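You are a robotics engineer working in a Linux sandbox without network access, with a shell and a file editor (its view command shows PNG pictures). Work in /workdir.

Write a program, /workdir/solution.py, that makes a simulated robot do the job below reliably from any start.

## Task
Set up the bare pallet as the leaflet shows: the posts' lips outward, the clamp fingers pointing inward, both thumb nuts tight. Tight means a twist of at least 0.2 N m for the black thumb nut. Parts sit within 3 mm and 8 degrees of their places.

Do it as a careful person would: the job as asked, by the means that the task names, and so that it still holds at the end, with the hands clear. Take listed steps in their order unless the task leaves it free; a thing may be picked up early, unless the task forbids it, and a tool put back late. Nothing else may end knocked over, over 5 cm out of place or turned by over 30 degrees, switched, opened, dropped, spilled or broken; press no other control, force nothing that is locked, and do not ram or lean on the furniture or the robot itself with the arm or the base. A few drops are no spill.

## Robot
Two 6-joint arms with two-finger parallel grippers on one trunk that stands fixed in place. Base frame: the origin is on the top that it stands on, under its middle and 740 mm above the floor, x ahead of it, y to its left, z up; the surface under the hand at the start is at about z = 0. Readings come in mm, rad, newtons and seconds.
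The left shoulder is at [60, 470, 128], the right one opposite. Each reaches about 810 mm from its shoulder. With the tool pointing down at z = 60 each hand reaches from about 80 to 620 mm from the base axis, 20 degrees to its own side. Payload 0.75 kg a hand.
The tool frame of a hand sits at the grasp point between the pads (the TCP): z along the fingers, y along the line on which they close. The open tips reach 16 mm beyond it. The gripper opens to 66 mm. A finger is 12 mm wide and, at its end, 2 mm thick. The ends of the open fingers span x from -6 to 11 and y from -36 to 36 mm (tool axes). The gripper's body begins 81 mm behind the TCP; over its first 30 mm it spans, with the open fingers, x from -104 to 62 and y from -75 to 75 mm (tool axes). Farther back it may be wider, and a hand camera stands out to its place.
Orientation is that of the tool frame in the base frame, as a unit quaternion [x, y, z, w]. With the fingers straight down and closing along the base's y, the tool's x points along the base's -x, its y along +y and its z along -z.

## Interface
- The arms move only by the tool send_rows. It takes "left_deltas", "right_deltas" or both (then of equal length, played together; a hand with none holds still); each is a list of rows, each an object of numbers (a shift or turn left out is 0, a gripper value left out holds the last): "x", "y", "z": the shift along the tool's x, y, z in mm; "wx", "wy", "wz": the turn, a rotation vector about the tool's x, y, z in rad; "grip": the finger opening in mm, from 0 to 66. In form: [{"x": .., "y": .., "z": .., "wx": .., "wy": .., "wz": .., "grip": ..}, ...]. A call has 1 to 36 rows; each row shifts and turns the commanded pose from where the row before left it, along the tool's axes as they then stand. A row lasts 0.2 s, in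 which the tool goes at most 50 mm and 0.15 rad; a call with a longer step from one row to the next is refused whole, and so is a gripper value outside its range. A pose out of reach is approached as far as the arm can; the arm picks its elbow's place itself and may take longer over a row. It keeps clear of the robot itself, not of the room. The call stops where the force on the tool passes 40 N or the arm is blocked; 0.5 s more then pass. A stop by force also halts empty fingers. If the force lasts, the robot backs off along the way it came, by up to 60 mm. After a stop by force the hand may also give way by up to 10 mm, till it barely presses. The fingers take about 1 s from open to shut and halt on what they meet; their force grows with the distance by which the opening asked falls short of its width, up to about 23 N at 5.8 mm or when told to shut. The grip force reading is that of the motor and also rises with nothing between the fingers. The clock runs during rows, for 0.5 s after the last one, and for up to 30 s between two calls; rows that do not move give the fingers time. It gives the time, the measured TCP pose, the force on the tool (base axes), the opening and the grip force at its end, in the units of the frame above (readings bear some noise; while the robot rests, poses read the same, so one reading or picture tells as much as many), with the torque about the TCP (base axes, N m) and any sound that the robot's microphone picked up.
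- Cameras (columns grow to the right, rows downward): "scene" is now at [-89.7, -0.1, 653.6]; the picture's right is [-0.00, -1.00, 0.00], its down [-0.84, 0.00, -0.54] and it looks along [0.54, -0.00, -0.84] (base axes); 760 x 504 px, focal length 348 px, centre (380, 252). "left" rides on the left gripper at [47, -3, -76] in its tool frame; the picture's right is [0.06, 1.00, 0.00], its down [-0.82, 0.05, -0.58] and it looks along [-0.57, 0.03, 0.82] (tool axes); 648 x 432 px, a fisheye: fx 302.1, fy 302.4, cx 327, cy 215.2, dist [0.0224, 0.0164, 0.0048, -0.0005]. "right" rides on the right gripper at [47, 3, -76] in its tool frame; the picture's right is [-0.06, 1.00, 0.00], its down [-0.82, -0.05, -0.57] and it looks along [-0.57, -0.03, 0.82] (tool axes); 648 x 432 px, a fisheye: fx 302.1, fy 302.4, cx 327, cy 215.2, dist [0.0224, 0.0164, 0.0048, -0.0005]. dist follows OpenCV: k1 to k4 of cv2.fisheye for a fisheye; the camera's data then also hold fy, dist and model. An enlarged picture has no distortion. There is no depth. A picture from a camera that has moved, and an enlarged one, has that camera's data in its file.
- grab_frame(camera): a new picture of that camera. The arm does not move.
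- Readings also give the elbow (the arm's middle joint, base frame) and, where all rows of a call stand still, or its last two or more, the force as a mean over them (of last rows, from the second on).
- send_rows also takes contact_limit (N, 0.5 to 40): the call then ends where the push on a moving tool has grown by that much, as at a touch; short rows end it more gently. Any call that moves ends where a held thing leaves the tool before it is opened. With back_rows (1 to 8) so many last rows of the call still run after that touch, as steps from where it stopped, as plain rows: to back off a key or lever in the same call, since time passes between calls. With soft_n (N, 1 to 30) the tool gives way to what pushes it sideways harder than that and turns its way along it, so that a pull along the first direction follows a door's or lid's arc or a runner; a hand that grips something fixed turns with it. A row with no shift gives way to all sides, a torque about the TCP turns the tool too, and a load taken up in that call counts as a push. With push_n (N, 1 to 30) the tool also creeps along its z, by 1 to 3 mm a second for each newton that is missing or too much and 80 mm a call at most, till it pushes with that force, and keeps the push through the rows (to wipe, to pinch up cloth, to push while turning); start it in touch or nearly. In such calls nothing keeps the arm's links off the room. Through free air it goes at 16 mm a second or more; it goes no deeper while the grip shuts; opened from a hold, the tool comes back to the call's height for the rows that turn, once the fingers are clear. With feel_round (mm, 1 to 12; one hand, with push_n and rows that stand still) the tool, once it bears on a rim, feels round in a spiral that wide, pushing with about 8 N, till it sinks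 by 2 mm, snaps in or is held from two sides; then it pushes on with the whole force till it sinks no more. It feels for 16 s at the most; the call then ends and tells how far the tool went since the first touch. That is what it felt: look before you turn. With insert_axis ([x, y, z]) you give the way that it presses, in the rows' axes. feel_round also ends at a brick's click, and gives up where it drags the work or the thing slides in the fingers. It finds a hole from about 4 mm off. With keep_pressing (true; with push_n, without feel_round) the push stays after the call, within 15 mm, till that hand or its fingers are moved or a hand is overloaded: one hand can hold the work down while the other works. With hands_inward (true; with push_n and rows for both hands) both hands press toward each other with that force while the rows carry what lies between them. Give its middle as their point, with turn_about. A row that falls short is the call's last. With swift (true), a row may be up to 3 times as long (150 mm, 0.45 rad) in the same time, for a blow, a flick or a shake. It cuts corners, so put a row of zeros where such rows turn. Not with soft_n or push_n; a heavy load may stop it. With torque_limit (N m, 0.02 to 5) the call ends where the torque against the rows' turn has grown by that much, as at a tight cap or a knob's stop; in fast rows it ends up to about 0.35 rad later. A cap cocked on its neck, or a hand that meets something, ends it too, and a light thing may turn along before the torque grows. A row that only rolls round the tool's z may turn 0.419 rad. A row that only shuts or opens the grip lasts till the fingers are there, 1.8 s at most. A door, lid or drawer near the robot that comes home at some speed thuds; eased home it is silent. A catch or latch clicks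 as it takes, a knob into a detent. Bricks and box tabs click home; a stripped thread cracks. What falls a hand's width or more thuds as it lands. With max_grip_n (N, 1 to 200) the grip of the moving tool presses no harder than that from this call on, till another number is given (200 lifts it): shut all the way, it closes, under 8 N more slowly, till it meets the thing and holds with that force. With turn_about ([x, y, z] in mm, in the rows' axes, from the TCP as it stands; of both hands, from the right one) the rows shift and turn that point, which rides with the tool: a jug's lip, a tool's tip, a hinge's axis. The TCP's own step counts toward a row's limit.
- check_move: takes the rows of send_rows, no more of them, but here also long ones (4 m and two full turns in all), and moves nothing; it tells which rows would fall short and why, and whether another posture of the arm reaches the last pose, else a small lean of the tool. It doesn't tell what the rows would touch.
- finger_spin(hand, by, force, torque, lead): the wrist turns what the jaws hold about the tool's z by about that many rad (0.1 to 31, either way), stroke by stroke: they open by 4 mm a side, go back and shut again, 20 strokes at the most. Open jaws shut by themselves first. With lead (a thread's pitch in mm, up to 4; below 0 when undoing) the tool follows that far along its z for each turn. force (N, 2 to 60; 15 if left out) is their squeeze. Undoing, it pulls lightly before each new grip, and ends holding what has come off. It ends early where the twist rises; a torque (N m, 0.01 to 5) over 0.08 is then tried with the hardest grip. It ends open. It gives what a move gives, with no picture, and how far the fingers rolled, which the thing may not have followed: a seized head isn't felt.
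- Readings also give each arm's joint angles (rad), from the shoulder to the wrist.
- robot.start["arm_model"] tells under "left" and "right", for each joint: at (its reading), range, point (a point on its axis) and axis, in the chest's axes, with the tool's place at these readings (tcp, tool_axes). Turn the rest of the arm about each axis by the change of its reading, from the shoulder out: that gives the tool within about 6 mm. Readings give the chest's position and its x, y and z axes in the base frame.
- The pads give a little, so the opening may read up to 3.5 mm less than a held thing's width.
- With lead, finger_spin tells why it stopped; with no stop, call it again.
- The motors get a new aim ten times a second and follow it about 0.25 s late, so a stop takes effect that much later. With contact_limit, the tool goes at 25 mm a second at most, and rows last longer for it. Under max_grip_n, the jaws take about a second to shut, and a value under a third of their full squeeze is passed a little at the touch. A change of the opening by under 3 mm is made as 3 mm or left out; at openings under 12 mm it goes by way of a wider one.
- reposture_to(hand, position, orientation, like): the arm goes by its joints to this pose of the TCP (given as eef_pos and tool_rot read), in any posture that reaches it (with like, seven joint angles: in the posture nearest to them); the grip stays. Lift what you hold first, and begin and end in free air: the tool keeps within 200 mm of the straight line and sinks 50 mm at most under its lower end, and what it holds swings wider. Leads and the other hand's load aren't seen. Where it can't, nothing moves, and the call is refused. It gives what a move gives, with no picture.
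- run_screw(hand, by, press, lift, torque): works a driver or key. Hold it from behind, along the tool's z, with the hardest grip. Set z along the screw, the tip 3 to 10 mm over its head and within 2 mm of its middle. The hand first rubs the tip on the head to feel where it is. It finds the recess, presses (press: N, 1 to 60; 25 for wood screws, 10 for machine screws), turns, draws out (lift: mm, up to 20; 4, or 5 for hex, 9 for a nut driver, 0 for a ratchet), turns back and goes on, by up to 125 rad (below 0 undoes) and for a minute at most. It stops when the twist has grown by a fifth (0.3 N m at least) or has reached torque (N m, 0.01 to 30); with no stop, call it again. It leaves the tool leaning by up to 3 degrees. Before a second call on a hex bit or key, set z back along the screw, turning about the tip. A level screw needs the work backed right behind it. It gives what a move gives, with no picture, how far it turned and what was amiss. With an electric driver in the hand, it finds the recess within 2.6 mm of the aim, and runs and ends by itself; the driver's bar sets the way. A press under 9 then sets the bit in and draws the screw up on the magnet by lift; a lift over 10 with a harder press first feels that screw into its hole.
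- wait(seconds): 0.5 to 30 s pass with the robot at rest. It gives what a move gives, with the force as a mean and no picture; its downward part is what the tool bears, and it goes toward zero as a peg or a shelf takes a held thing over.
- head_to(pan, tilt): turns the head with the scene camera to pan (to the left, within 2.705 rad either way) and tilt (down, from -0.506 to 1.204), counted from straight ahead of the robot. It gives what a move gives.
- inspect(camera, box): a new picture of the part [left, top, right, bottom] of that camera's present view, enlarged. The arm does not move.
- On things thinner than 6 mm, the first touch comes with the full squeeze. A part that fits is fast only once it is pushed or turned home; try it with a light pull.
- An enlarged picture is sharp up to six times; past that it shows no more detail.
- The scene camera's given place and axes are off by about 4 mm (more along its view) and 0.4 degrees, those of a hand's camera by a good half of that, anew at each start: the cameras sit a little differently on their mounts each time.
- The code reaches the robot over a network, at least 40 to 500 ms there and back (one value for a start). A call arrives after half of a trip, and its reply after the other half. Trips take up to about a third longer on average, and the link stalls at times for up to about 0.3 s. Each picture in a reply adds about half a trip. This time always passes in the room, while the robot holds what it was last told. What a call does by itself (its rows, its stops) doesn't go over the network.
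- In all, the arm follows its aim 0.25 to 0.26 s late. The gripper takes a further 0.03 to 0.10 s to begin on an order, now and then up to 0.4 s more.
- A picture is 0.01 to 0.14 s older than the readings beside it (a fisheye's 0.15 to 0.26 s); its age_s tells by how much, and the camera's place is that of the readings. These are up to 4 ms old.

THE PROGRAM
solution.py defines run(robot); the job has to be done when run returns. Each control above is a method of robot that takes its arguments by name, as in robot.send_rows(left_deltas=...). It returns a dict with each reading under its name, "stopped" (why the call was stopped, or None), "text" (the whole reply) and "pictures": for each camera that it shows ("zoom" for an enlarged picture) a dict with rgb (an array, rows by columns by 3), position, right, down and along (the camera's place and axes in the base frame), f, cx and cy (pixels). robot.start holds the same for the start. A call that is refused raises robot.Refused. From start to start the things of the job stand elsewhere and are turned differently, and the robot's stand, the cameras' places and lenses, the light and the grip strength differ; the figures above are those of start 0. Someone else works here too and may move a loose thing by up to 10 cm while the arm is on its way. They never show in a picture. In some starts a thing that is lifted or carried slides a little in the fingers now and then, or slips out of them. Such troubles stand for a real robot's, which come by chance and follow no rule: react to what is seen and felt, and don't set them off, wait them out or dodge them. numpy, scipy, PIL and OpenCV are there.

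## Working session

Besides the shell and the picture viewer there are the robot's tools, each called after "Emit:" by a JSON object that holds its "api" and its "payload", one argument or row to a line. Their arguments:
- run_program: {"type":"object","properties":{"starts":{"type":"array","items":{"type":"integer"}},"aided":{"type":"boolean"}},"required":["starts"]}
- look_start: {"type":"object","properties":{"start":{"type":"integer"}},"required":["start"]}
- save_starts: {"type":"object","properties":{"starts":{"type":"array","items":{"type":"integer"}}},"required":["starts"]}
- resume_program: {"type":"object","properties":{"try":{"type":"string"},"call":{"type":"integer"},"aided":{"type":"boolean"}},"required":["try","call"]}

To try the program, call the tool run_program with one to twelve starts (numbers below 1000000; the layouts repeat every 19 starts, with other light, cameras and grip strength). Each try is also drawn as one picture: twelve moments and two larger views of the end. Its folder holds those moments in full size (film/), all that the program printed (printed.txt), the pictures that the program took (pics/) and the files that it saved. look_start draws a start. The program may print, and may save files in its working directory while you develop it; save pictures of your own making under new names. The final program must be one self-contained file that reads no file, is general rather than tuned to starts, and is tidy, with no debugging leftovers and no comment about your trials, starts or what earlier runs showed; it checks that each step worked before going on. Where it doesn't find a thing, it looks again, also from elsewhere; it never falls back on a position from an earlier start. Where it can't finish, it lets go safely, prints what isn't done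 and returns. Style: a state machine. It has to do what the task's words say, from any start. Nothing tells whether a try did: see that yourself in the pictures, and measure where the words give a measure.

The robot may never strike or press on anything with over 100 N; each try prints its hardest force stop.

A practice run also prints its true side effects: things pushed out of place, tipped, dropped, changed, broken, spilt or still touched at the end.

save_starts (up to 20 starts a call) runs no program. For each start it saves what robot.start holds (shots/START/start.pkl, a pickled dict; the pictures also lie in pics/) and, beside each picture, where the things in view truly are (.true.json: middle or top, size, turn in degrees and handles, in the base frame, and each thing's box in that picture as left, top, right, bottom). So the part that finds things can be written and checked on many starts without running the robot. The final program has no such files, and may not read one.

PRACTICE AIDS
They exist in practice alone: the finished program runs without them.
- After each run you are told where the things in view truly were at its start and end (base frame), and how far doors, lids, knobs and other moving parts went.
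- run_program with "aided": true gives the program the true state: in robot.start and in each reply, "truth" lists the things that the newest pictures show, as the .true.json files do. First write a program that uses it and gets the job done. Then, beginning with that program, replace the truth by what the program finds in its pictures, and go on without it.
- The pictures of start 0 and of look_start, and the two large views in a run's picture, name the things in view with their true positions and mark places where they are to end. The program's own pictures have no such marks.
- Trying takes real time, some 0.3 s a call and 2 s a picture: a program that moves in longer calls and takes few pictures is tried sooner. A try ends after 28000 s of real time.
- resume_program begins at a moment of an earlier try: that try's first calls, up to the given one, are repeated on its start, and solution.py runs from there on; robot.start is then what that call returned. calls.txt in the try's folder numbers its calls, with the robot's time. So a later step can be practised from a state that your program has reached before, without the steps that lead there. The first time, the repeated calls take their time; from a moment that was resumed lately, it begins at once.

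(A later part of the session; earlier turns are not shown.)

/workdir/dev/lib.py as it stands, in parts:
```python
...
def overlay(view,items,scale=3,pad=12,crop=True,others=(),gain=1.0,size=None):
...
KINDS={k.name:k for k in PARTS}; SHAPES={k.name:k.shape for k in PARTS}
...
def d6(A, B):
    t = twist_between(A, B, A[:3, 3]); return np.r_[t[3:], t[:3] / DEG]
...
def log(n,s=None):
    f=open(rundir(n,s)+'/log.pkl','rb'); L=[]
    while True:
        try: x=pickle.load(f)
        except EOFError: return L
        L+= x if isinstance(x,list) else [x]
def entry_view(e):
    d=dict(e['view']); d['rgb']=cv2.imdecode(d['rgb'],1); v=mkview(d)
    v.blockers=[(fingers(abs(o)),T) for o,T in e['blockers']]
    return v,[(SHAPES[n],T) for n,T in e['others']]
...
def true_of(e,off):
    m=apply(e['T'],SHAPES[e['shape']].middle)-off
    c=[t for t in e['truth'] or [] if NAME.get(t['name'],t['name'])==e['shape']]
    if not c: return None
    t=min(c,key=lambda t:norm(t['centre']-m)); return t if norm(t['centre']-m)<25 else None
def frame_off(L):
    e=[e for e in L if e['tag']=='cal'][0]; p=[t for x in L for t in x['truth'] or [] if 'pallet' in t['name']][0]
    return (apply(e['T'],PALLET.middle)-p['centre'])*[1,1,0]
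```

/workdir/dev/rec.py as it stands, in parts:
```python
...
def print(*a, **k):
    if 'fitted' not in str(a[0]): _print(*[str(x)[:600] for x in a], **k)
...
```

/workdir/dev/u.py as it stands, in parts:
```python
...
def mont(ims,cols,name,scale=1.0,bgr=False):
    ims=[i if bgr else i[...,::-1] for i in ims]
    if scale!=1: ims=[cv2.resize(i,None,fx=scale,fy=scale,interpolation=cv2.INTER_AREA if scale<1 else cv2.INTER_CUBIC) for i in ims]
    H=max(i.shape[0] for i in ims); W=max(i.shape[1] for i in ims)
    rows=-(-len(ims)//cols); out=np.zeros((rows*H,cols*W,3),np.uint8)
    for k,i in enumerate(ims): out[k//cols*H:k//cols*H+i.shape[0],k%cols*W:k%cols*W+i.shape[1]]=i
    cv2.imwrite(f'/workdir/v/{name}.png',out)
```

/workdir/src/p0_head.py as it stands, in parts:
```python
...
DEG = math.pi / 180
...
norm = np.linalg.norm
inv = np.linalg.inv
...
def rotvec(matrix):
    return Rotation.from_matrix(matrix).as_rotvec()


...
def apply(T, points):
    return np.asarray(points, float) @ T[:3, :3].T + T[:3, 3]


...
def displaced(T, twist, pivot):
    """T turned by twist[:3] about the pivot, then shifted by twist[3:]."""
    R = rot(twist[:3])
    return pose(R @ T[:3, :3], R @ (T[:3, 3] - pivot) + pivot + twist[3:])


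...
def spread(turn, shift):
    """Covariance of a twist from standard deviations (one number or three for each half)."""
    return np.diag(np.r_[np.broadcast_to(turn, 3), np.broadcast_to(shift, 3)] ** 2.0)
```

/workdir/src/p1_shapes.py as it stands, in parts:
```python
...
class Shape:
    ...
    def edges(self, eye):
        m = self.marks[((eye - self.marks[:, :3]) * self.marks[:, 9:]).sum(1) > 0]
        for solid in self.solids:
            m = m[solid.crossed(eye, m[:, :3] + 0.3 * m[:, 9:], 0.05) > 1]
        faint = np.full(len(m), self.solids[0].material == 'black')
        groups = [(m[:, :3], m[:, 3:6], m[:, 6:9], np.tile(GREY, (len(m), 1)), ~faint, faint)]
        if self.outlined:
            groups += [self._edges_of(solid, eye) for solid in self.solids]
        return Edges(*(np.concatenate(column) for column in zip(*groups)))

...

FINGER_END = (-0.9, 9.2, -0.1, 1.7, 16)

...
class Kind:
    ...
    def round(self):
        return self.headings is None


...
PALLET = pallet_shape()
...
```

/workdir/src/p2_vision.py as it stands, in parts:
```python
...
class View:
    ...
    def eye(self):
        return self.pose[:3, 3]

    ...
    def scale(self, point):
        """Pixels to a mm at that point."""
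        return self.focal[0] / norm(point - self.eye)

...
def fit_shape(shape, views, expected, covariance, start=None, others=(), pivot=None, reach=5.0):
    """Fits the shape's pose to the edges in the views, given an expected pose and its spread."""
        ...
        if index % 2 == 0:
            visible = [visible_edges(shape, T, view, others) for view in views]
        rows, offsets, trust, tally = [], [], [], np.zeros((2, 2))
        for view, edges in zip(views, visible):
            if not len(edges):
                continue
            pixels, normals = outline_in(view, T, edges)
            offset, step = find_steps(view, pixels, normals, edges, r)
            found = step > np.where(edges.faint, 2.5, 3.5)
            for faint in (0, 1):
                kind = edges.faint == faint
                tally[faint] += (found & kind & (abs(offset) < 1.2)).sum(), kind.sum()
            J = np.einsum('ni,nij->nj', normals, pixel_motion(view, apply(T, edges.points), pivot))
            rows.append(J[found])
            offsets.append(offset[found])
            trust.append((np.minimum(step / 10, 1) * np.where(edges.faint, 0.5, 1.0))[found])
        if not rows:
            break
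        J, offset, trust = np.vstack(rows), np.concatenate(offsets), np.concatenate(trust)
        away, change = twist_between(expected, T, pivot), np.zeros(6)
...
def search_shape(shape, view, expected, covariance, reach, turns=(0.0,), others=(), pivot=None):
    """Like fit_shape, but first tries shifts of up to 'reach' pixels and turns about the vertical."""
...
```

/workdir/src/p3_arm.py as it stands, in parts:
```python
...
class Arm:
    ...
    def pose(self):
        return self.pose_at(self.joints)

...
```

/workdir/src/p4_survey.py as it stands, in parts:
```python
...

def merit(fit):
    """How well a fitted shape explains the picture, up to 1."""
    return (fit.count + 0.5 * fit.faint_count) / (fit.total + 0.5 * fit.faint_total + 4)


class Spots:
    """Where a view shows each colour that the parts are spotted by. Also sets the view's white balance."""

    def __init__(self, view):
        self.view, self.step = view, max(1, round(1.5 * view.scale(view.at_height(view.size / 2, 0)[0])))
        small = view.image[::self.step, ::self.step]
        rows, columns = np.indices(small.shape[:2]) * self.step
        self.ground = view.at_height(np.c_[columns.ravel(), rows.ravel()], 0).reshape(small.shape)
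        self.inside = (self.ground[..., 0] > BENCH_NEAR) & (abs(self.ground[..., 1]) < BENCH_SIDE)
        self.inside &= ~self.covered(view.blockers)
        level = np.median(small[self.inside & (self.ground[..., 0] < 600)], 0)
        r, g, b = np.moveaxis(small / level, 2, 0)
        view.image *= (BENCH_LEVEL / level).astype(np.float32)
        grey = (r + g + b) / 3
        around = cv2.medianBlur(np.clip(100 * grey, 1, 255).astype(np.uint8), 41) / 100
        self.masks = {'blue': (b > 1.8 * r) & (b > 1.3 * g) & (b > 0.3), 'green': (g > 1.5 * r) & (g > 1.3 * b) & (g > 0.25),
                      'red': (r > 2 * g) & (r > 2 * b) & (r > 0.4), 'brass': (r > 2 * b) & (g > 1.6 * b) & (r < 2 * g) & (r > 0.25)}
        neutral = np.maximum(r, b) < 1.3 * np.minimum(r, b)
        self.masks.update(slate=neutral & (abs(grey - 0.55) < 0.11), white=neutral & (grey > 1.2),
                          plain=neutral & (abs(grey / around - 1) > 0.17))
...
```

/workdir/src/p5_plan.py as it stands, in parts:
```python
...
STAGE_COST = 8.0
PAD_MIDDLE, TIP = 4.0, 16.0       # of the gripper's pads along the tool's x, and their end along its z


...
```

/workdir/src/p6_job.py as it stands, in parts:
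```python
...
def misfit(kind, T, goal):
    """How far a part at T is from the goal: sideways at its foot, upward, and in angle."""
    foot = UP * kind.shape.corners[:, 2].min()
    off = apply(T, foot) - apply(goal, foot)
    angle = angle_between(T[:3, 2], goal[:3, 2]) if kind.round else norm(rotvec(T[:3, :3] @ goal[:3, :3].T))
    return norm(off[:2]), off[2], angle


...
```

View /workdir/v/a.png

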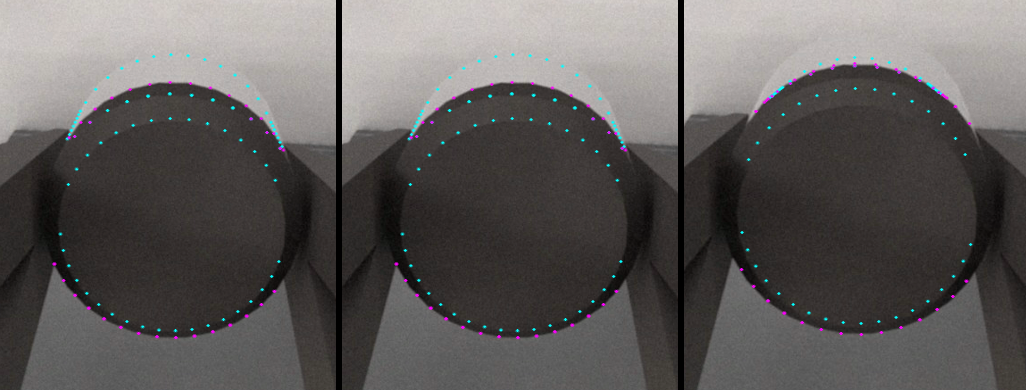

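```bash
cd /workdir/src; python3 - <<'EOF'
def sub(f, a, b, n=1):
    s=open(f).read(); assert s.count(a)>=1, (f,a); open(f,'w').write(s.replace(a,b) if n==0 else s.replace(a,b,n))
sub('p1_shapes.py',"self.solids[0].material == 'black')","self.solids[0].material in ('black', 'metal'))")
sub('p2_vision.py',"""            found = step > np.where(edges.faint, 2.5, 3.5)
""","""            found = step > np.where(edges.faint, 2.5, 3.5)
            if (~edges.faint).sum() > 15:             # a faint edge is easily taken for a clear one nearby
                found &= ~edges.faint | (abs(offset) < 4)
""")
s=open('p2_vision.py').read()
s+='''
def merit(fit):
    """How well a fitted shape explains the picture, up to 1."""
    return (fit.count + 0.5 * fit.faint_count) / (fit.total + 0.5 * fit.faint_total + 4)


def fit_held(shape, view, hand, held, others, reach):
    """Fits a gripped shape. It is taken to have slid or swung in the fingers only where the picture clearly says so."""
    axes = np.kron(np.eye(2), hand[:3, :3])
    snug, loose = (axes @ spread(np.array([0.5, swing, 0.5]) * DEG, [slide, 0.7, slide]) @ axes.T for swing, slide in ((1.5, 1.5), (4, 5)))
    best = fit_shape(shape, [view], hand @ held, snug, others=others, reach=8)
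    to_beat = merit(best) + 0.13
    for swing in (0, -7, 7, -14, 14, -22, 22, -32, 32):
        if to_beat < 0.88:
            T = hand @ displaced(held, np.r_[0, swing * DEG, 0, 0, 0, 0], np.array([PAD_MIDDLE, 0, TIP - 6]))
            fit = search_shape(shape, view, T, loose, reach, others=others)
            fit = fit_shape(shape, [view], T, loose, fit.pose, others)
            worth = merit(fit) - 0.3 * norm(rotvec(fit.pose[:3, :3].T @ (hand @ held)[:3, :3]))
            if worth > to_beat:
                best, to_beat = fit, worth
    return best


'''
open('p2_vision.py','w').write(s.replace('\n\n\n\ndef merit','\n\n\ndef merit'))
sub('p4_survey.py','''def merit(fit):
    """How well a fitted shape explains the picture, up to 1."""
    return (fit.count + 0.5 * fit.faint_count) / (fit.total + 0.5 * fit.faint_total + 4)


''','')
sub('p5_plan.py',"PAD_MIDDLE, TIP = 4.0, 16.0       # of the gripper's pads along the tool's x, and their end along its z\n","")
sub('p1_shapes.py',"FINGER_END = (-0.9, 9.2, -0.1, 1.7, 16)","PAD_MIDDLE, TIP = 4.0, 16.0       # of the gripper's pads along the tool's x, and their end along its z\nFINGER_END = (-0.9, 9.2, -0.1, 1.7, TIP)")
EOF
cat > /workdir/dev/h1.py <<'EOF'
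exec(open('/workdir/dev/lib.py').read())
rng=np.random.default_rng(0); R=collections.defaultdict(list)
for s in map(int,sys.argv[2:]):
    L=log(int(sys.argv[1]),s); off=frame_off(L); st=''; k=0
    for e in L:
        if e['tag']=='==': st=e['line'].split()[3]
        if e['tag']=='sight' and st in ('GRIP','CARRY','ALIGN','INSERT','SET_DOWN'):
            t=true_of(e,off); sh=SHAPES[e['shape']]
            ok=lambda T: t and norm(apply(T,sh.middle)-off-t['centre'])<3.5 and abs(math.acos(np.clip(T[2,2],-1,1))/DEG-t['tilt'])<2
            G=e['T'] if ok(e['T']) else e['guess'] if ok(e['guess']) else None
            if G is None: continue
            c=d6(e['guess'],e['T'])
            if G is e['T'] and st!='INSERT' and (norm(c[:3])>3 or norm(c[3:])>3): print('real change',s,st,e['line'])
            k+=1
            if k%2 and st!='GRIP': continue
            v,o=entry_view(e); H=e['blockers'][0][1]; held=inv(H)@G; reach=9*v.scale(G[:3,3])
            for case,tw in enumerate((np.r_[0,rng.normal()*.7*DEG,0,rng.normal()*.5,0,rng.normal()*.5],np.r_[0,0,0,rng.normal()*1.5,0,-4],np.r_[0,rng.choice([-9,9])*DEG,0,0,0,0])):
                f=fit_held(sh,v,H,displaced(held,tw,np.array([4,0,10.])),o,reach)
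                a,h,ang=misfit(KINDS[e['shape']],f.pose,G); R[e['shape'],case].append((a,abs(h),ang/DEG,merit(f)))
for k,v in sorted(R.items()):
    v=np.array(v); print(k,len(v),'bad %d'%((v[:,0]>2)|(v[:,1]>2.5)|(v[:,2]>3.5)).sum(),'median',np.median(v,0).round(1),'max',v.max(0).round(1)[:3],'merit min %.2f'%v[:,3].min())
EOF
cd /workdir/dev; time python3 h1.py 22 20 21 25 28
```

```text
real change 28 ALIGN 405 694 sight 0.38 0.28 0.27 0.21 0.55 0.13 0.22 [  9.5   5.3   5.6   8.5 -14.8   0.2]
real change 28 SET_DOWN 665 1179 sight 0.48 [-0.2 -0.8 -0.7 -2.9  0.8 -0. ]
('clamp finger', 0) 14 bad 0 median [0.  0.  0.1 0.7] max [0.2 0.2 0.4] merit min 0.59
('clamp finger', 1) 14 bad 0 median [0.1 0.1 0.2 0.7] max [0.4 0.3 0.3] merit min 0.56
('clamp finger', 2) 14 bad 0 median [0.1 0.2 0.4 0.7] max [0.5 1.4 2.3] merit min 0.47
('locating pin', 0) 29 bad 0 median [0.  0.1 0.1 0.7] max [1.2 0.1 1.6] merit min 0.58
('locating pin', 1) 29 bad 0 median [0.  0.1 0.1 0.7] max [0.3 1.2 0.6] merit min 0.58
('locating pin', 2) 29 bad 1 median [0.  0.1 0.1 0.7] max [1.6 2.1 5.8] merit min 0.54
('rest pad', 0) 22 bad 0 median [0.  0.  0.  0.8] max [0.4 0.  0.7] merit min 0.67
('rest pad', 1) 22 bad 0 median [0.  0.  0.  0.8] max [1.  0.1 1.5] merit min 0.68
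('rest pad', 2) 22 bad 1 median [0.  0.  0.  0.8] max [ 6.3  0.1 10.1] merit min 0.67
('short post', 0) 19 bad 0 median [0.1 0.1 0.2 0.6] max [0.9 0.7 1.2] merit min 0.46
('short post', 1) 19 bad 0 median [0.1 0.1 0.2 0.6] max [1.  1.  1.4] merit min 0.44
('short post', 2) 19 bad 4 median [0.2 0.1 0.4 0.6] max [3.8 0.5 5.6] merit min 0.39
('spacer sleeve', 0) 25 bad 0 median [0.  0.  0.  0.8] max [0.  0.1 0.1] merit min 0.63
('spacer sleeve', 1) 25 bad 0 median [0.  0.  0.  0.8] max [0.1 0.3 0.1] merit min 0.63
('spacer sleeve', 2) 25 bad 0 median [0.  0.  0.  0.8] max [0.  0.1 0.2] merit min 0.64
('tall post', 0) 36 bad 0 median [0.1 0.1 0.2 0.8] max [0.5 0.5 0.8] merit min 0.66
('tall post', 1) 36 bad 0 median [0.1 0.1 0.2 0.8] max [0.4 0.3 0.6] merit min 0.66
('tall post', 2) 36 bad 1 median [0.2 0.1 0.3 0.8] max [2.8 0.9 3.4] merit min 0.53
('thumb nut', 0) 18 bad 0 median [0.  0.  0.1 0.7] max [0.5 0.4 1.5] merit min 0.45
('thumb nut', 1) 18 bad 1 median [0.2 0.2 0.2 0.7] max [1.  0.4 4. ] merit min 0.50
('thumb nut', 2) 18 bad 3 median [0.4 0.3 1.  0.7] max [2.  1.  9.1] merit min 0.42
real	3m11.536s
user	3m8.195s
sys	0m0.859s
```

```bash
cd /workdir/runs; grep -n -m3 -B7 "TROUBLE" 022_start21/trace.txt | cut -c1-130 | head -12; grep -E "nut |centre|stroke|TROUBLE|tighten" 022_start20/trace.txt | tail -52 | cut -c1-120; cat > /tmp/a.py <<'EOF'
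exec(open('/workdir/dev/lib.py').read())
L=log(22,21); E=[e for e in L if e['tag']=='pallet' and 'False' in e['line']]
ims=[]
for e in (E[0],E[3]):
    v,o=entry_view(e); ims.append(overlay(v,[(PALLET,e['T'])],others=o,crop=False,scale=1.2))
    f=fit_shape(PALLET,[v],e['T'],spread(.3*DEG,1.5),others=o,pivot=e['blockers'][0][1][:3,3]); print(f.count,f.total,d6(e['T'],f.pose))
mont(ims,2,'a')
EOF
python3 /tmp/a.py
```

```text
169-203 368 == CARRY left tall post
170-203 368 place [389.67  71.91  32.  ] True tilt 22 [0.74 0.89 0.75 0.35 1.77 0.72]
171-205 377 sight 0.85 [ 0.2 -0.1 -0.1 -0.1 -0.2  0. ]
172-205 377 == ALIGN left tall post
173-206 377 pallet True [ 0.1 -0.4  0.  -0.1 -0.   0.1]
174-208 380 sight 0.86 [-0.1  0.   0.1  0.   0.1 -0. ]
175-209 380 pallet False [-0.  0.  0.  0. -0.  0.]
176:209 380 TROUBLE the pallet does not show where it should be
--
179-218 389 survey True [338.2 -48.3] -89.74 missing []
180-218 389 == PLAN left tall post
181-218 389 == CARRY left tall post
875 1953 centre [-0.4 -1.6  7.5]
877 1958 centre [-0.   0.3 -5.5]
879 1963 centre [-0.   0.3 -3.8]
881 1968 centre [-0.3  0.5 -5.9]
881 1968 TROUBLE the hand does not come to rest at the thumb nut
890 1977 nut left [444.8  38.6 103. ] lean 1.0
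894 1994 centre [ 1.1 -1.   9.3]
896 1999 centre [-0.3  0.3 -4.6]
898 2004 centre [-0.3  0.9 -4.7]
900 2009 centre [-0.9 -0.1 -6.8]
902 2014 centre [ 1.1 -0.7 10.9]
902 2014 TROUBLE the hand does not come to rest at the thumb nut
911 2022 nut left [444.8  38.6 103. ] lean 1.0
915 2039 centre [-1.  -1.1  2.3]
917 2044 centre [2.1 0.8 3.4]
919 2049 centre [-1.4 -1.5 -0.4]
921 2054 centre [1.2 0.4 1.2]
924 2064 stroke [-0.81  1.7  -6.88] -2.68 [0.0, 0.01, 0.18] [0.6, -0.9, 0.3] 26.5 None
928 2072 centre [-0.7  0.5 -7.9]
930 2076 centre [-0.5 -1.  -3.2]
932 2081 centre [-0.1  2.   8.6]
934 2086 centre [ 0.2 -1.2 -1.1]
937 2094 stroke [-0.51  0.13 -6.93] -0.46 [0.02, 0.01, -0.08] [-1.4, 1.5, -0.1] 25.9 stopped in row 12 (left hand): the 
941 2101 centre [ 0.3 -0.2  1.4]
942 2101 nut height 4.3
945 2110 stroke [-0.81  2.   -2.92] -2.69 [-0.2, 0.06, 0.06] [-1.2, 1.5, -1.2] 25.7 None
949 2118 centre [-1.1  0.7 -0.7]
951 2123 centre [0.9 0.5 1.1]
954 2132 stroke [-0.19  1.54  0.29] -2.69 [-0.09, 0.08, 0.05] [-2.6, 0.6, -0.9] 26.1 None
958 2141 centre [ 0.2 -0.5 -0.9]
961 2150 stroke [-0.13  1.49  5.  ] -2.69 [0.06, -0.01, 0.05] [-1.4, 0.8, 2.4] 26.3 None
965 2158 centre [-0.5  0.8 -2.2]
967 2163 centre [ 0.9 -1.4 10.1]
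969 2168 centre [-0.6  0.5 -5.3]
971 2173 centre [-0.4 -0.5 -5.2]
973 2178 centre [ 0.3  0.  11.2]
973 2178 TROUBLE the hand does not come to rest at the thumb nut
982 2187 nut left [444.8  38.6 103. ] lean 1.0
986 2203 centre [ 0.3  0.  -2.9]
988 2208 centre [ 0.1 -0.3  2.3]
990 2213 centre [ 0.9 -0.4  6. ]
992 2218 centre [-0.2 -0.5  1.3]
995 2224 stroke [ 1.86  1.54 -6.97] 1.61 [0.27, 0.2, -0.18] [3.8, -3.9, 2.8] 26.1 stopped in row 5 (left hand): the torq
999 2232 centre [-0.4  0.3 -4.8]
1001 2237 centre [1.7 0.8 8.5]
1003 2242 centre [-1.1 -1.8 -0.4]
1005 2247 centre [ 0.3  0.8 -4.5]
1007 2252 centre [-1.1  0.1 -1.4]
1008 2252 nut height 0.3
1038 2295 tighten 0.02 [ 0.    0.04  0.03  0.04 -0.    0.07  0.07  0.09  0.16  0.16  0.19  0.16  0.16  0.14  0.21  0.21 
1054 2305 verify thumb nut 0.81
1054 2305 verify thumb nut 0.86
17.0 17.0 [-0.26  0.01 -0.05 -0.    0.01 -0.02]
18.0 18.0 [ 0.1   0.08  0.04 -0.   -0.    0.  ]
```

View /workdir/v/a.png

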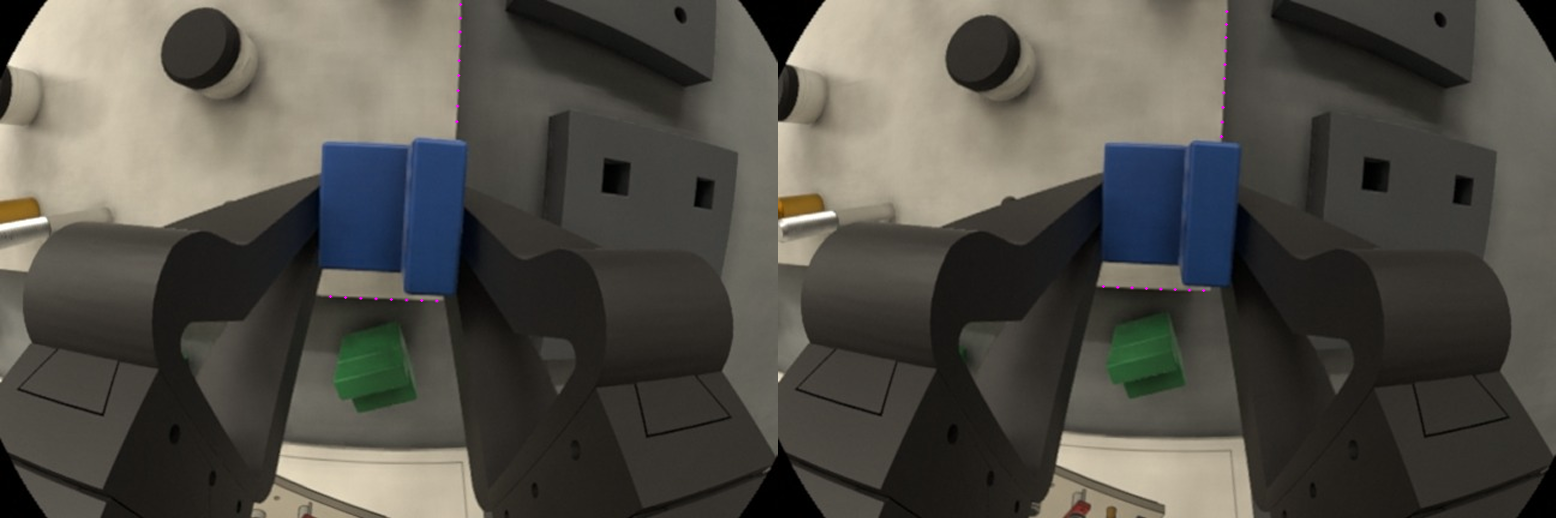

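```bash
cd /workdir; ls; wc -l src/*.py; cat dev/mk.sh; cat src/p0_head.py src/p1_shapes.py
```

```text
dev
pics
runs
shots
solution.py
src
start0
v
   97 src/p0_head.py
  265 src/p1_shapes.py
  244 src/p2_vision.py
  305 src/p3_arm.py
  250 src/p4_survey.py
  217 src/p5_plan.py
  517 src/p6_job.py
 1895 total
#!/bin/bash
# mk.sh file... : library + given dev files -> solution.py
cd /workdir/dev; cat ../src/p[0-9]*.py "$@" > ../solution.py; python3 -m py_compile ../solution.py && wc -l ../solution.py; rm -rf ../__pycache__
"""Sets up the fixture pallet as its leaflet shows.

The pallet is the reference for everything: the head camera and both arms are calibrated
against its outline and holes, and parts are located by fitting their shapes to edges in the
pictures. A state machine (class Job) takes each part through find, plan, pick, fit and check.
Lengths are in mm and angles in rad; poses are 4 x 4 matrices in the base frame.
"""
import collections
import functools
import math
from dataclasses import dataclass, field
from enum import Enum, auto

import cv2
import numpy as np
from scipy.spatial.transform import Rotation

DEG = math.pi / 180
UP = np.array([0.0, 0.0, 1.0])
norm = np.linalg.norm
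inv = np.linalg.inv


# ------------------------------------------------------------------ poses

def rot(vector):
    return Rotation.from_rotvec(np.array(vector, float)).as_matrix()


def rotvec(matrix):
    return Rotation.from_matrix(matrix).as_rotvec()


def rot_x(a):
    c, s = math.cos(a), math.sin(a)
    return np.array([[1.0, 0, 0], [0, c, -s], [0, s, c]])


def rot_y(a):
    c, s = math.cos(a), math.sin(a)
    return np.array([[c, 0, s], [0, 1.0, 0], [-s, 0, c]])


def rot_z(a):
    c, s = math.cos(a), math.sin(a)
    return np.array([[c, -s, 0], [s, c, 0], [0, 0, 1.0]])


def pose(rotation=None, place=(0, 0, 0)):
    T = np.eye(4)
    T[:3, 3] = place
    if rotation is not None:
        T[:3, :3] = rotation
    return T


def apply(T, points):
    return np.asarray(points, float) @ T[:3, :3].T + T[:3, 3]


def shifted(T, by):
    return pose(T[:3, :3], T[:3, 3] + by)


def lifted(T, height):
    return shifted(T, UP * height)


def displaced(T, twist, pivot):
    """T turned by twist[:3] about the pivot, then shifted by twist[3:]."""
    R = rot(twist[:3])
    return pose(R @ T[:3, :3], R @ (T[:3, 3] - pivot) + pivot + twist[3:])


def twist_between(A, B, pivot):
    """The twist about the pivot that takes pose A to pose B."""
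    D = B @ inv(A)
    return np.r_[rotvec(D[:3, :3]), apply(D, pivot) - pivot]


def unit(v):
    return v / (norm(v, axis=-1, keepdims=True) + 1e-12)


def angle_between(a, b):
    return math.acos(np.clip(unit(a) @ unit(b), -1, 1))


def wrapped(a):
    return (a + math.pi) % (2 * math.pi) - math.pi


def spread(turn, shift):
    """Covariance of a twist from standard deviations (one number or three for each half)."""
    return np.diag(np.r_[np.broadcast_to(turn, 3), np.broadcast_to(shift, 3)] ** 2.0)


# ------------------------------------------------------------------ shapes

GREY = np.full(3, 1 / 3)
CONTRAST = {                      # weights of R, G, B under which a material stands out
    'blue': np.array([-0.8, -0.2, 1.0]), 'green': np.array([-0.8, 1.3, -0.5]),
    'red': np.array([0.8, -0.4, -0.4]), 'brass': np.array([0.45, 0.0, -1.0]),
    'black': -GREY, 'slate': -GREY, 'white': GREY, 'metal': None}
COLOURS = ('blue', 'green', 'red', 'brass')


def along(a, b, step):
    """Evenly spaced points on a straight edge, and its direction."""
    n = max(1, round(norm(b - a) / step))
    return a + np.outer((np.arange(n) + 0.5) / n, b - a), np.tile(unit(b - a), (n, 1))


def ring(radius, z, centre=(0, 0), sides=40):
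    a = np.arange(sides) * 2 * math.pi / sides
    return np.c_[centre[0] + radius * np.cos(a), centre[1] + radius * np.sin(a), np.full(sides, z)]


def oblong(x0, x1, y0, y1, z):
    return np.array([[x0, y0, z], [x1, y0, z], [x1, y1, z], [x0, y1, z]], float)


class Solid:
    """A convex piece between two anticlockwise outlines, with samples of its edges."""

    def __init__(self, low, high, material, step=2.0):
        self.material, self.corners, self.count = material, np.vstack([low, high]), len(low)
        sides = unit(np.cross(np.roll(low, -1, 0) - low, high - low))
        self.normals = np.vstack([sides, UP, -UP])
        self.offsets = np.r_[(sides * low).sum(1), high[0, 2], -low[0, 2]]
        self.middle = self.corners.mean(0)
        self.radius = norm(self.corners - self.middle, axis=1).max()
        self.round = self.count > 8
        rows = []
        for i in range(self.count):
            j = (i + 1) % self.count
            for a, b, other, sharp in ((low[i], low[j], -UP, 1), (high[i], high[j], UP, 1),
                                       (low[i], high[i], sides[i - 1], not self.round)):
                points, tangents = along(a, b, step)
                rows.append(np.c_[points, tangents, np.tile(np.r_[sides[i], other, sharp], (len(points), 1))])
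        self.samples = np.vstack(rows)

    def crossed(self, eye, points, grow=0.0):
        """Where the rays from the eye through the points enter this piece (1 at the point; else inf)."""
        rays = points - eye
        entry = np.full(len(points), np.inf)
        near = norm(np.cross(unit(rays), self.middle - eye), axis=1) < self.radius + 2 * abs(grow)
        if near.any():
            slope = rays[near] @ self.normals.T
            slope[abs(slope) < 1e-9] = 1e-9
            at = (self.offsets + grow - self.normals @ eye) / slope
            first = np.where(slope < 0, at, 0).max(1)
            last = np.where(slope > 0, at, np.inf).min(1)
            entry[near] = np.where(first < last, first, np.inf)
        return entry

    def distance(self, points):
        """About how far the points lie outside the piece (negative inside)."""
        depth = points @ self.normals.T - self.offsets
        if self.round:
            depth = np.c_[depth[:, :-2].max(1), depth[:, -2:]]
        return norm(np.maximum(depth, 0), axis=1) + np.minimum(depth.max(1), 0)


def box(x0, x1, y0, y1, z0, z1, material, step=2.0):
    return Solid(oblong(x0, x1, y0, y1, z0), oblong(x0, x1, y0, y1, z1), material, step)


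def drum(radius, z0, z1, material, top=None, centre=(0, 0)):
    return Solid(ring(radius, z0, centre), ring(top or radius, z1, centre), material)


def mark(outline, facing=1, dark_inside=True, step=2.0):
    """Samples of a flat light-to-dark edge: point, tangent, way to the dark side, face normal."""
    rows = []
    for a, b in zip(outline, np.roll(outline, -1, 0)):
        points, tangents = along(a, b, step)
        dark = np.cross(UP, tangents) * (1 if dark_inside else -1)
        rows.append(np.c_[points, tangents, dark, np.tile(UP * facing, (len(points), 1))])
    return np.vstack(rows)


def bore(radius, z, facing=1, centre=(0, 0)):
    return mark(ring(radius, z, centre, 20), facing)


@dataclass
class Edges:
    """Edge samples in a shape's frame, as seen from one place."""
    points: np.ndarray
    tangents: np.ndarray
    outward: np.ndarray
    weights: np.ndarray           # colour weights under which the picture steps at the edge
    signed: np.ndarray            # whether it must step down going outward
    faint: np.ndarray             # whether the step may be too weak to show

    def __getitem__(self, keep):
        return Edges(*(a[keep] for a in vars(self).values()))

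    def __len__(self):
        return len(self.points)


class Shape:
    """Convex pieces and flat marks. Edges of the pieces are used only if they are 'outlined'."""

    def __init__(self, solids, marks=(), outlined=True):
        self.solids, self.outlined = solids, outlined
        self.marks = np.vstack(marks) if len(marks) else np.zeros((0, 12))
        self.corners = np.vstack([s.corners for s in solids])
        self.middle = (self.corners.min(0) + self.corners.max(0)) / 2
        self.radius = norm(self.corners - self.middle, axis=1).max()

    def distance(self, points):
        return np.min([s.distance(points) for s in self.solids], 0)

    def edges(self, eye):
        m = self.marks[((eye - self.marks[:, :3]) * self.marks[:, 9:]).sum(1) > 0]
        for solid in self.solids:
            m = m[solid.crossed(eye, m[:, :3] + 0.3 * m[:, 9:], 0.05) > 1]
        faint = np.full(len(m), self.solids[0].material in ('black', 'metal'))
        groups = [(m[:, :3], m[:, 3:6], m[:, 6:9], np.tile(GREY, (len(m), 1)), ~faint, faint)]
        if self.outlined:
            groups += [self._edges_of(solid, eye) for solid in self.solids]
        return Edges(*(np.concatenate(column) for column in zip(*groups)))

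    def _edges_of(self, solid, eye):
        s = solid.samples
        sight = unit(eye - s[:, :3])
        one, two = (sight * s[:, 6:9]).sum(1) > 0, (sight * s[:, 9:12]).sum(1) > 0
        keep = (one != two) | (one & (s[:, 12] > 0))
        s, contour, sight = s[keep], (one != two)[keep], sight[keep]
        points, tangents = s[:, :3], s[:, 3:6]
        across = unit(np.cross(tangents, sight))
        outward = across * np.sign((across * (s[:, 6:9] + s[:, 9:12])).sum(1) + 1e-9)[:, None]
        own = CONTRAST[solid.material]
        signed = contour & (own is not None)
        weights = np.where(signed[:, None], GREY if own is None else own, GREY)
        seen = np.ones(len(s), bool)
        for other in self.solids:
            if other is solid:
                continue
            gap = (other.crossed(eye, points, -0.05) - 1) * norm(eye - points, axis=1)
            seen &= gap > -0.05
            backed = contour & np.isfinite(other.crossed(eye, points + 0.8 * outward))
            if other.material == solid.material or solid.material == 'metal':
                signed[backed], weights[backed] = False, GREY
            if other.material == solid.material or solid.round:
                inner = other.distance(points + 0.4 * unit(s[:, 6:9] + s[:, 9:12])) < 0.36
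                seen &= ~(inner & ~contour)
            if solid.material == 'black' and other.material == 'red':
                weights[backed] = -CONTRAST['red']
        return tuple(a[seen] for a in (points, tangents, outward, weights, signed, ~signed))


def post(height, material):
    return Shape([Solid(oblong(-5, 5, -5, 5, -16), oblong(-7, 7, -7, 7, -14), material),
                  box(-7, 7, -7, 7, -14, 0, material), box(-12.95, 12.95, -12.95, 12.95, 0, height, material),
                  box(4.1, 12.95, -12.95, 12.95, height, height + 13.9, material)])


PALLET_TOP = 32.0
STUD_TOP, GUIDE_TOP = 62.0, 47.0
STUD_U, STUD_V, GUIDE_V = 5.0, 60.0, 79.0


def pallet_shape():
    """Origin on the top's middle line, x toward the round end."""
    arc = np.linspace(-math.pi / 2, math.pi / 2, 25)
    outline = np.vstack([[[-145, 90, 0], [-145, -90, 0]], np.c_[135 + 90 * np.cos(arc), 90 * np.sin(arc), 0 * arc]])
    solids = [Solid(outline - [0, 0, PALLET_TOP], outline, 'white', 50)]
    marks = [mark(outline, dark_inside=False, step=6), mark(oblong(160.3, 200, -9.9, 9.9, 0), step=4)]
    marks += [bore(6.13, 0, centre=(u, 0)) for u in (-55, 65)]
    for side in (-1, 1):
        solids += [drum(4, 0, STUD_TOP, 'metal', centre=(STUD_U, side * STUD_V)),
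                   drum(2.5, 0, GUIDE_TOP, 'metal', centre=(STUD_U, side * GUIDE_V))]
        marks += [bore(4.08, 0, centre=(u, side * 58)) for u in (-60, 60)]
        marks += [mark(oblong(u - 7.3, u + 7.3, side * 52 - 7.3, side * 52 + 7.3, 0), step=2.5) for u in (-120, 115)]
    return Shape(solids, marks, outlined=False)


def finger_piece(side, opening, back, front, step=50.0):
    """A piece of a gripper finger between two sections (x from, x to, inner y, outer y, z)."""
    def section(x0, x1, inner, outer, z):
        return oblong(x0, x1, *sorted((side * (opening / 2 + inner), side * (opening / 2 + outer))), z)
    return Solid(section(*back), section(*front), 'black', step)


PAD_MIDDLE, TIP = 4.0, 16.0       # of the gripper's pads along the tool's x, and their end along its z
FINGER_END = (-0.9, 9.2, -0.1, 1.7, TIP)


def fingertips(opening):
    shape = Shape([finger_piece(side, opening, (-10.1, 13.5, 2.4, 15, -10), FINGER_END, 1.5) for side in (-1, 1)])
    for solid in shape.solids:
        solid.samples = solid.samples[solid.samples[:, 2] > -9] * np.r_[np.ones(12), 0]
    return shape


@functools.lru_cache(maxsize=None)
def _fingers(opening):
    sections = [(-15, 16, 7, 32, -81), (-15, 30, 6, 32, -64), (-17, 24, 4, 30, -44),
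                (-10.1, 13.5, 1.5, 15, -10), FINGER_END]
    return Shape([finger_piece(side, opening, *pair) for side in (-1, 1) for pair in zip(sections, sections[1:])])


def fingers(opening):
    """Both gripper fingers in the tool frame."""
    return _fingers(round(opening))


@dataclass(eq=False)
class Kind:
    """A kind of thing. Its frame has z up as it sits on the pallet, and its origin on what bears it."""
    name: str
    shape: Shape
    cue: str                      # the colour by which it is spotted
    rests: tuple                  # directions in its frame that can point down
    headings: tuple = None        # in its frame, which a hand that takes it can face; None: any
    width: float = 0.0            # between the fingers
    grips: tuple = ()             # points between the fingertips
    entry: float = 16.0           # how far over its seat it comes clear of its hole or stud
    seats: tuple = ()             # its places in the pallet's frame
    wobble: float = 0.0           # what it costs more to stand it on the bench

    @property
    def round(self):
        return self.headings is None


def seats(*places, z=0.0):
    return tuple(pose(rot_z(turn * DEG), (u, v, z)) for u, v, turn in places)


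X, Y = np.eye(3)[:2]
SQUARE = (0, 90 * DEG, 180 * DEG, 270 * DEG)
STUDS = ((STUD_U, -STUD_V, 90), (STUD_U, STUD_V, -90))
PALLET = pallet_shape()
LEAFLET = Shape([box(0, 3, -218, 218, z, z + 15, 'white', 300) for z in range(0, 300, 15)])
LEAFLET_LEAN = 30 * DEG
BLOCK_TOP = 22.0
BLOCK = Kind('block', Shape([box(-58, 58, -58, 58, 0, BLOCK_TOP, 'slate', 5)]), 'slate', (-UP,), SQUARE)
PAD = Kind('rest pad', Shape([drum(4.8, -16, -14.5, 'metal', top=6), drum(6, -14.5, 0, 'metal'), drum(14, 0, 18, 'metal'),
                              drum(14, 18, 24, 'black'), drum(14, 24, 26, 'black', top=12)]),
           'plain', (-UP, X, UP), None, 28, ((0, 0, 13),), seats=seats((-55, 0, 0), (65, 0, 0)), wobble=8)
PIN = Kind('locating pin', Shape([drum(4, -16, 0, 'metal'), drum(7.5, 0, 26, 'brass'), drum(4, 26, 41, 'brass'),
                                  drum(4, 41, 48, 'brass', top=1.5)]),
           'brass', (-UP, X), None, 15, ((0, 0, 14),), seats=seats((-60, -58, 0), (60, 58, 0)), wobble=12)
TALL_POST = Kind('tall post', post(44, 'blue'), 'blue', (-UP, X, -X, Y, -Y), SQUARE, 26, ((0, 0, 22), (0, 0, 32)),
                 seats=seats((-120, -52, 180), (-120, 52, 180)), wobble=4)
SHORT_POST = Kind('short post', post(26, 'green'), 'green', (-UP, X, -X, Y, -Y), SQUARE, 26, ((0, 0, 14),),
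                  seats=seats((115, -52, 0), (115, 52, 0)), wobble=2)
SLEEVE = Kind('spacer sleeve', Shape([drum(10, 0, 36, 'metal')], [bore(4.55, 36), bore(4.55, 0, -1)]),
              'plain', (-UP, X), None, 20, ((0, 0, 22),), STUD_TOP, seats(*STUDS))
CLAMP = Kind('clamp finger', Shape([box(-26.85, 32, -10.85, 10.85, 0, 12, 'red'), box(32, 41.5, -10.5, 10.5, 0.6, 11.4, 'black')],
                                   [bore(r, z, facing, (x, 0)) for r, x in ((4.93, 0), (3.5, -19)) for z, facing in ((12, 1), (0, -1))]),
             'red', (-UP, Y), (0, 180 * DEG), 21.7, ((4, 0, 10),), STUD_TOP - 36, seats(*STUDS, z=36))
NUT = Kind('thumb nut', Shape([drum(8, 0, 3, 'black'), drum(13.9, 3, 15, 'black')], [bore(4.37, 15), bore(4.37, 0, -1)]),
           'plain', (-UP, X, UP), None, 28, ((0, 0, 11.5),), STUD_TOP - 48, seats(*STUDS, z=48))
PARTS = (PAD, PIN, TALL_POST, SHORT_POST, SLEEVE, CLAMP, NUT)      # in the leaflet's order
```

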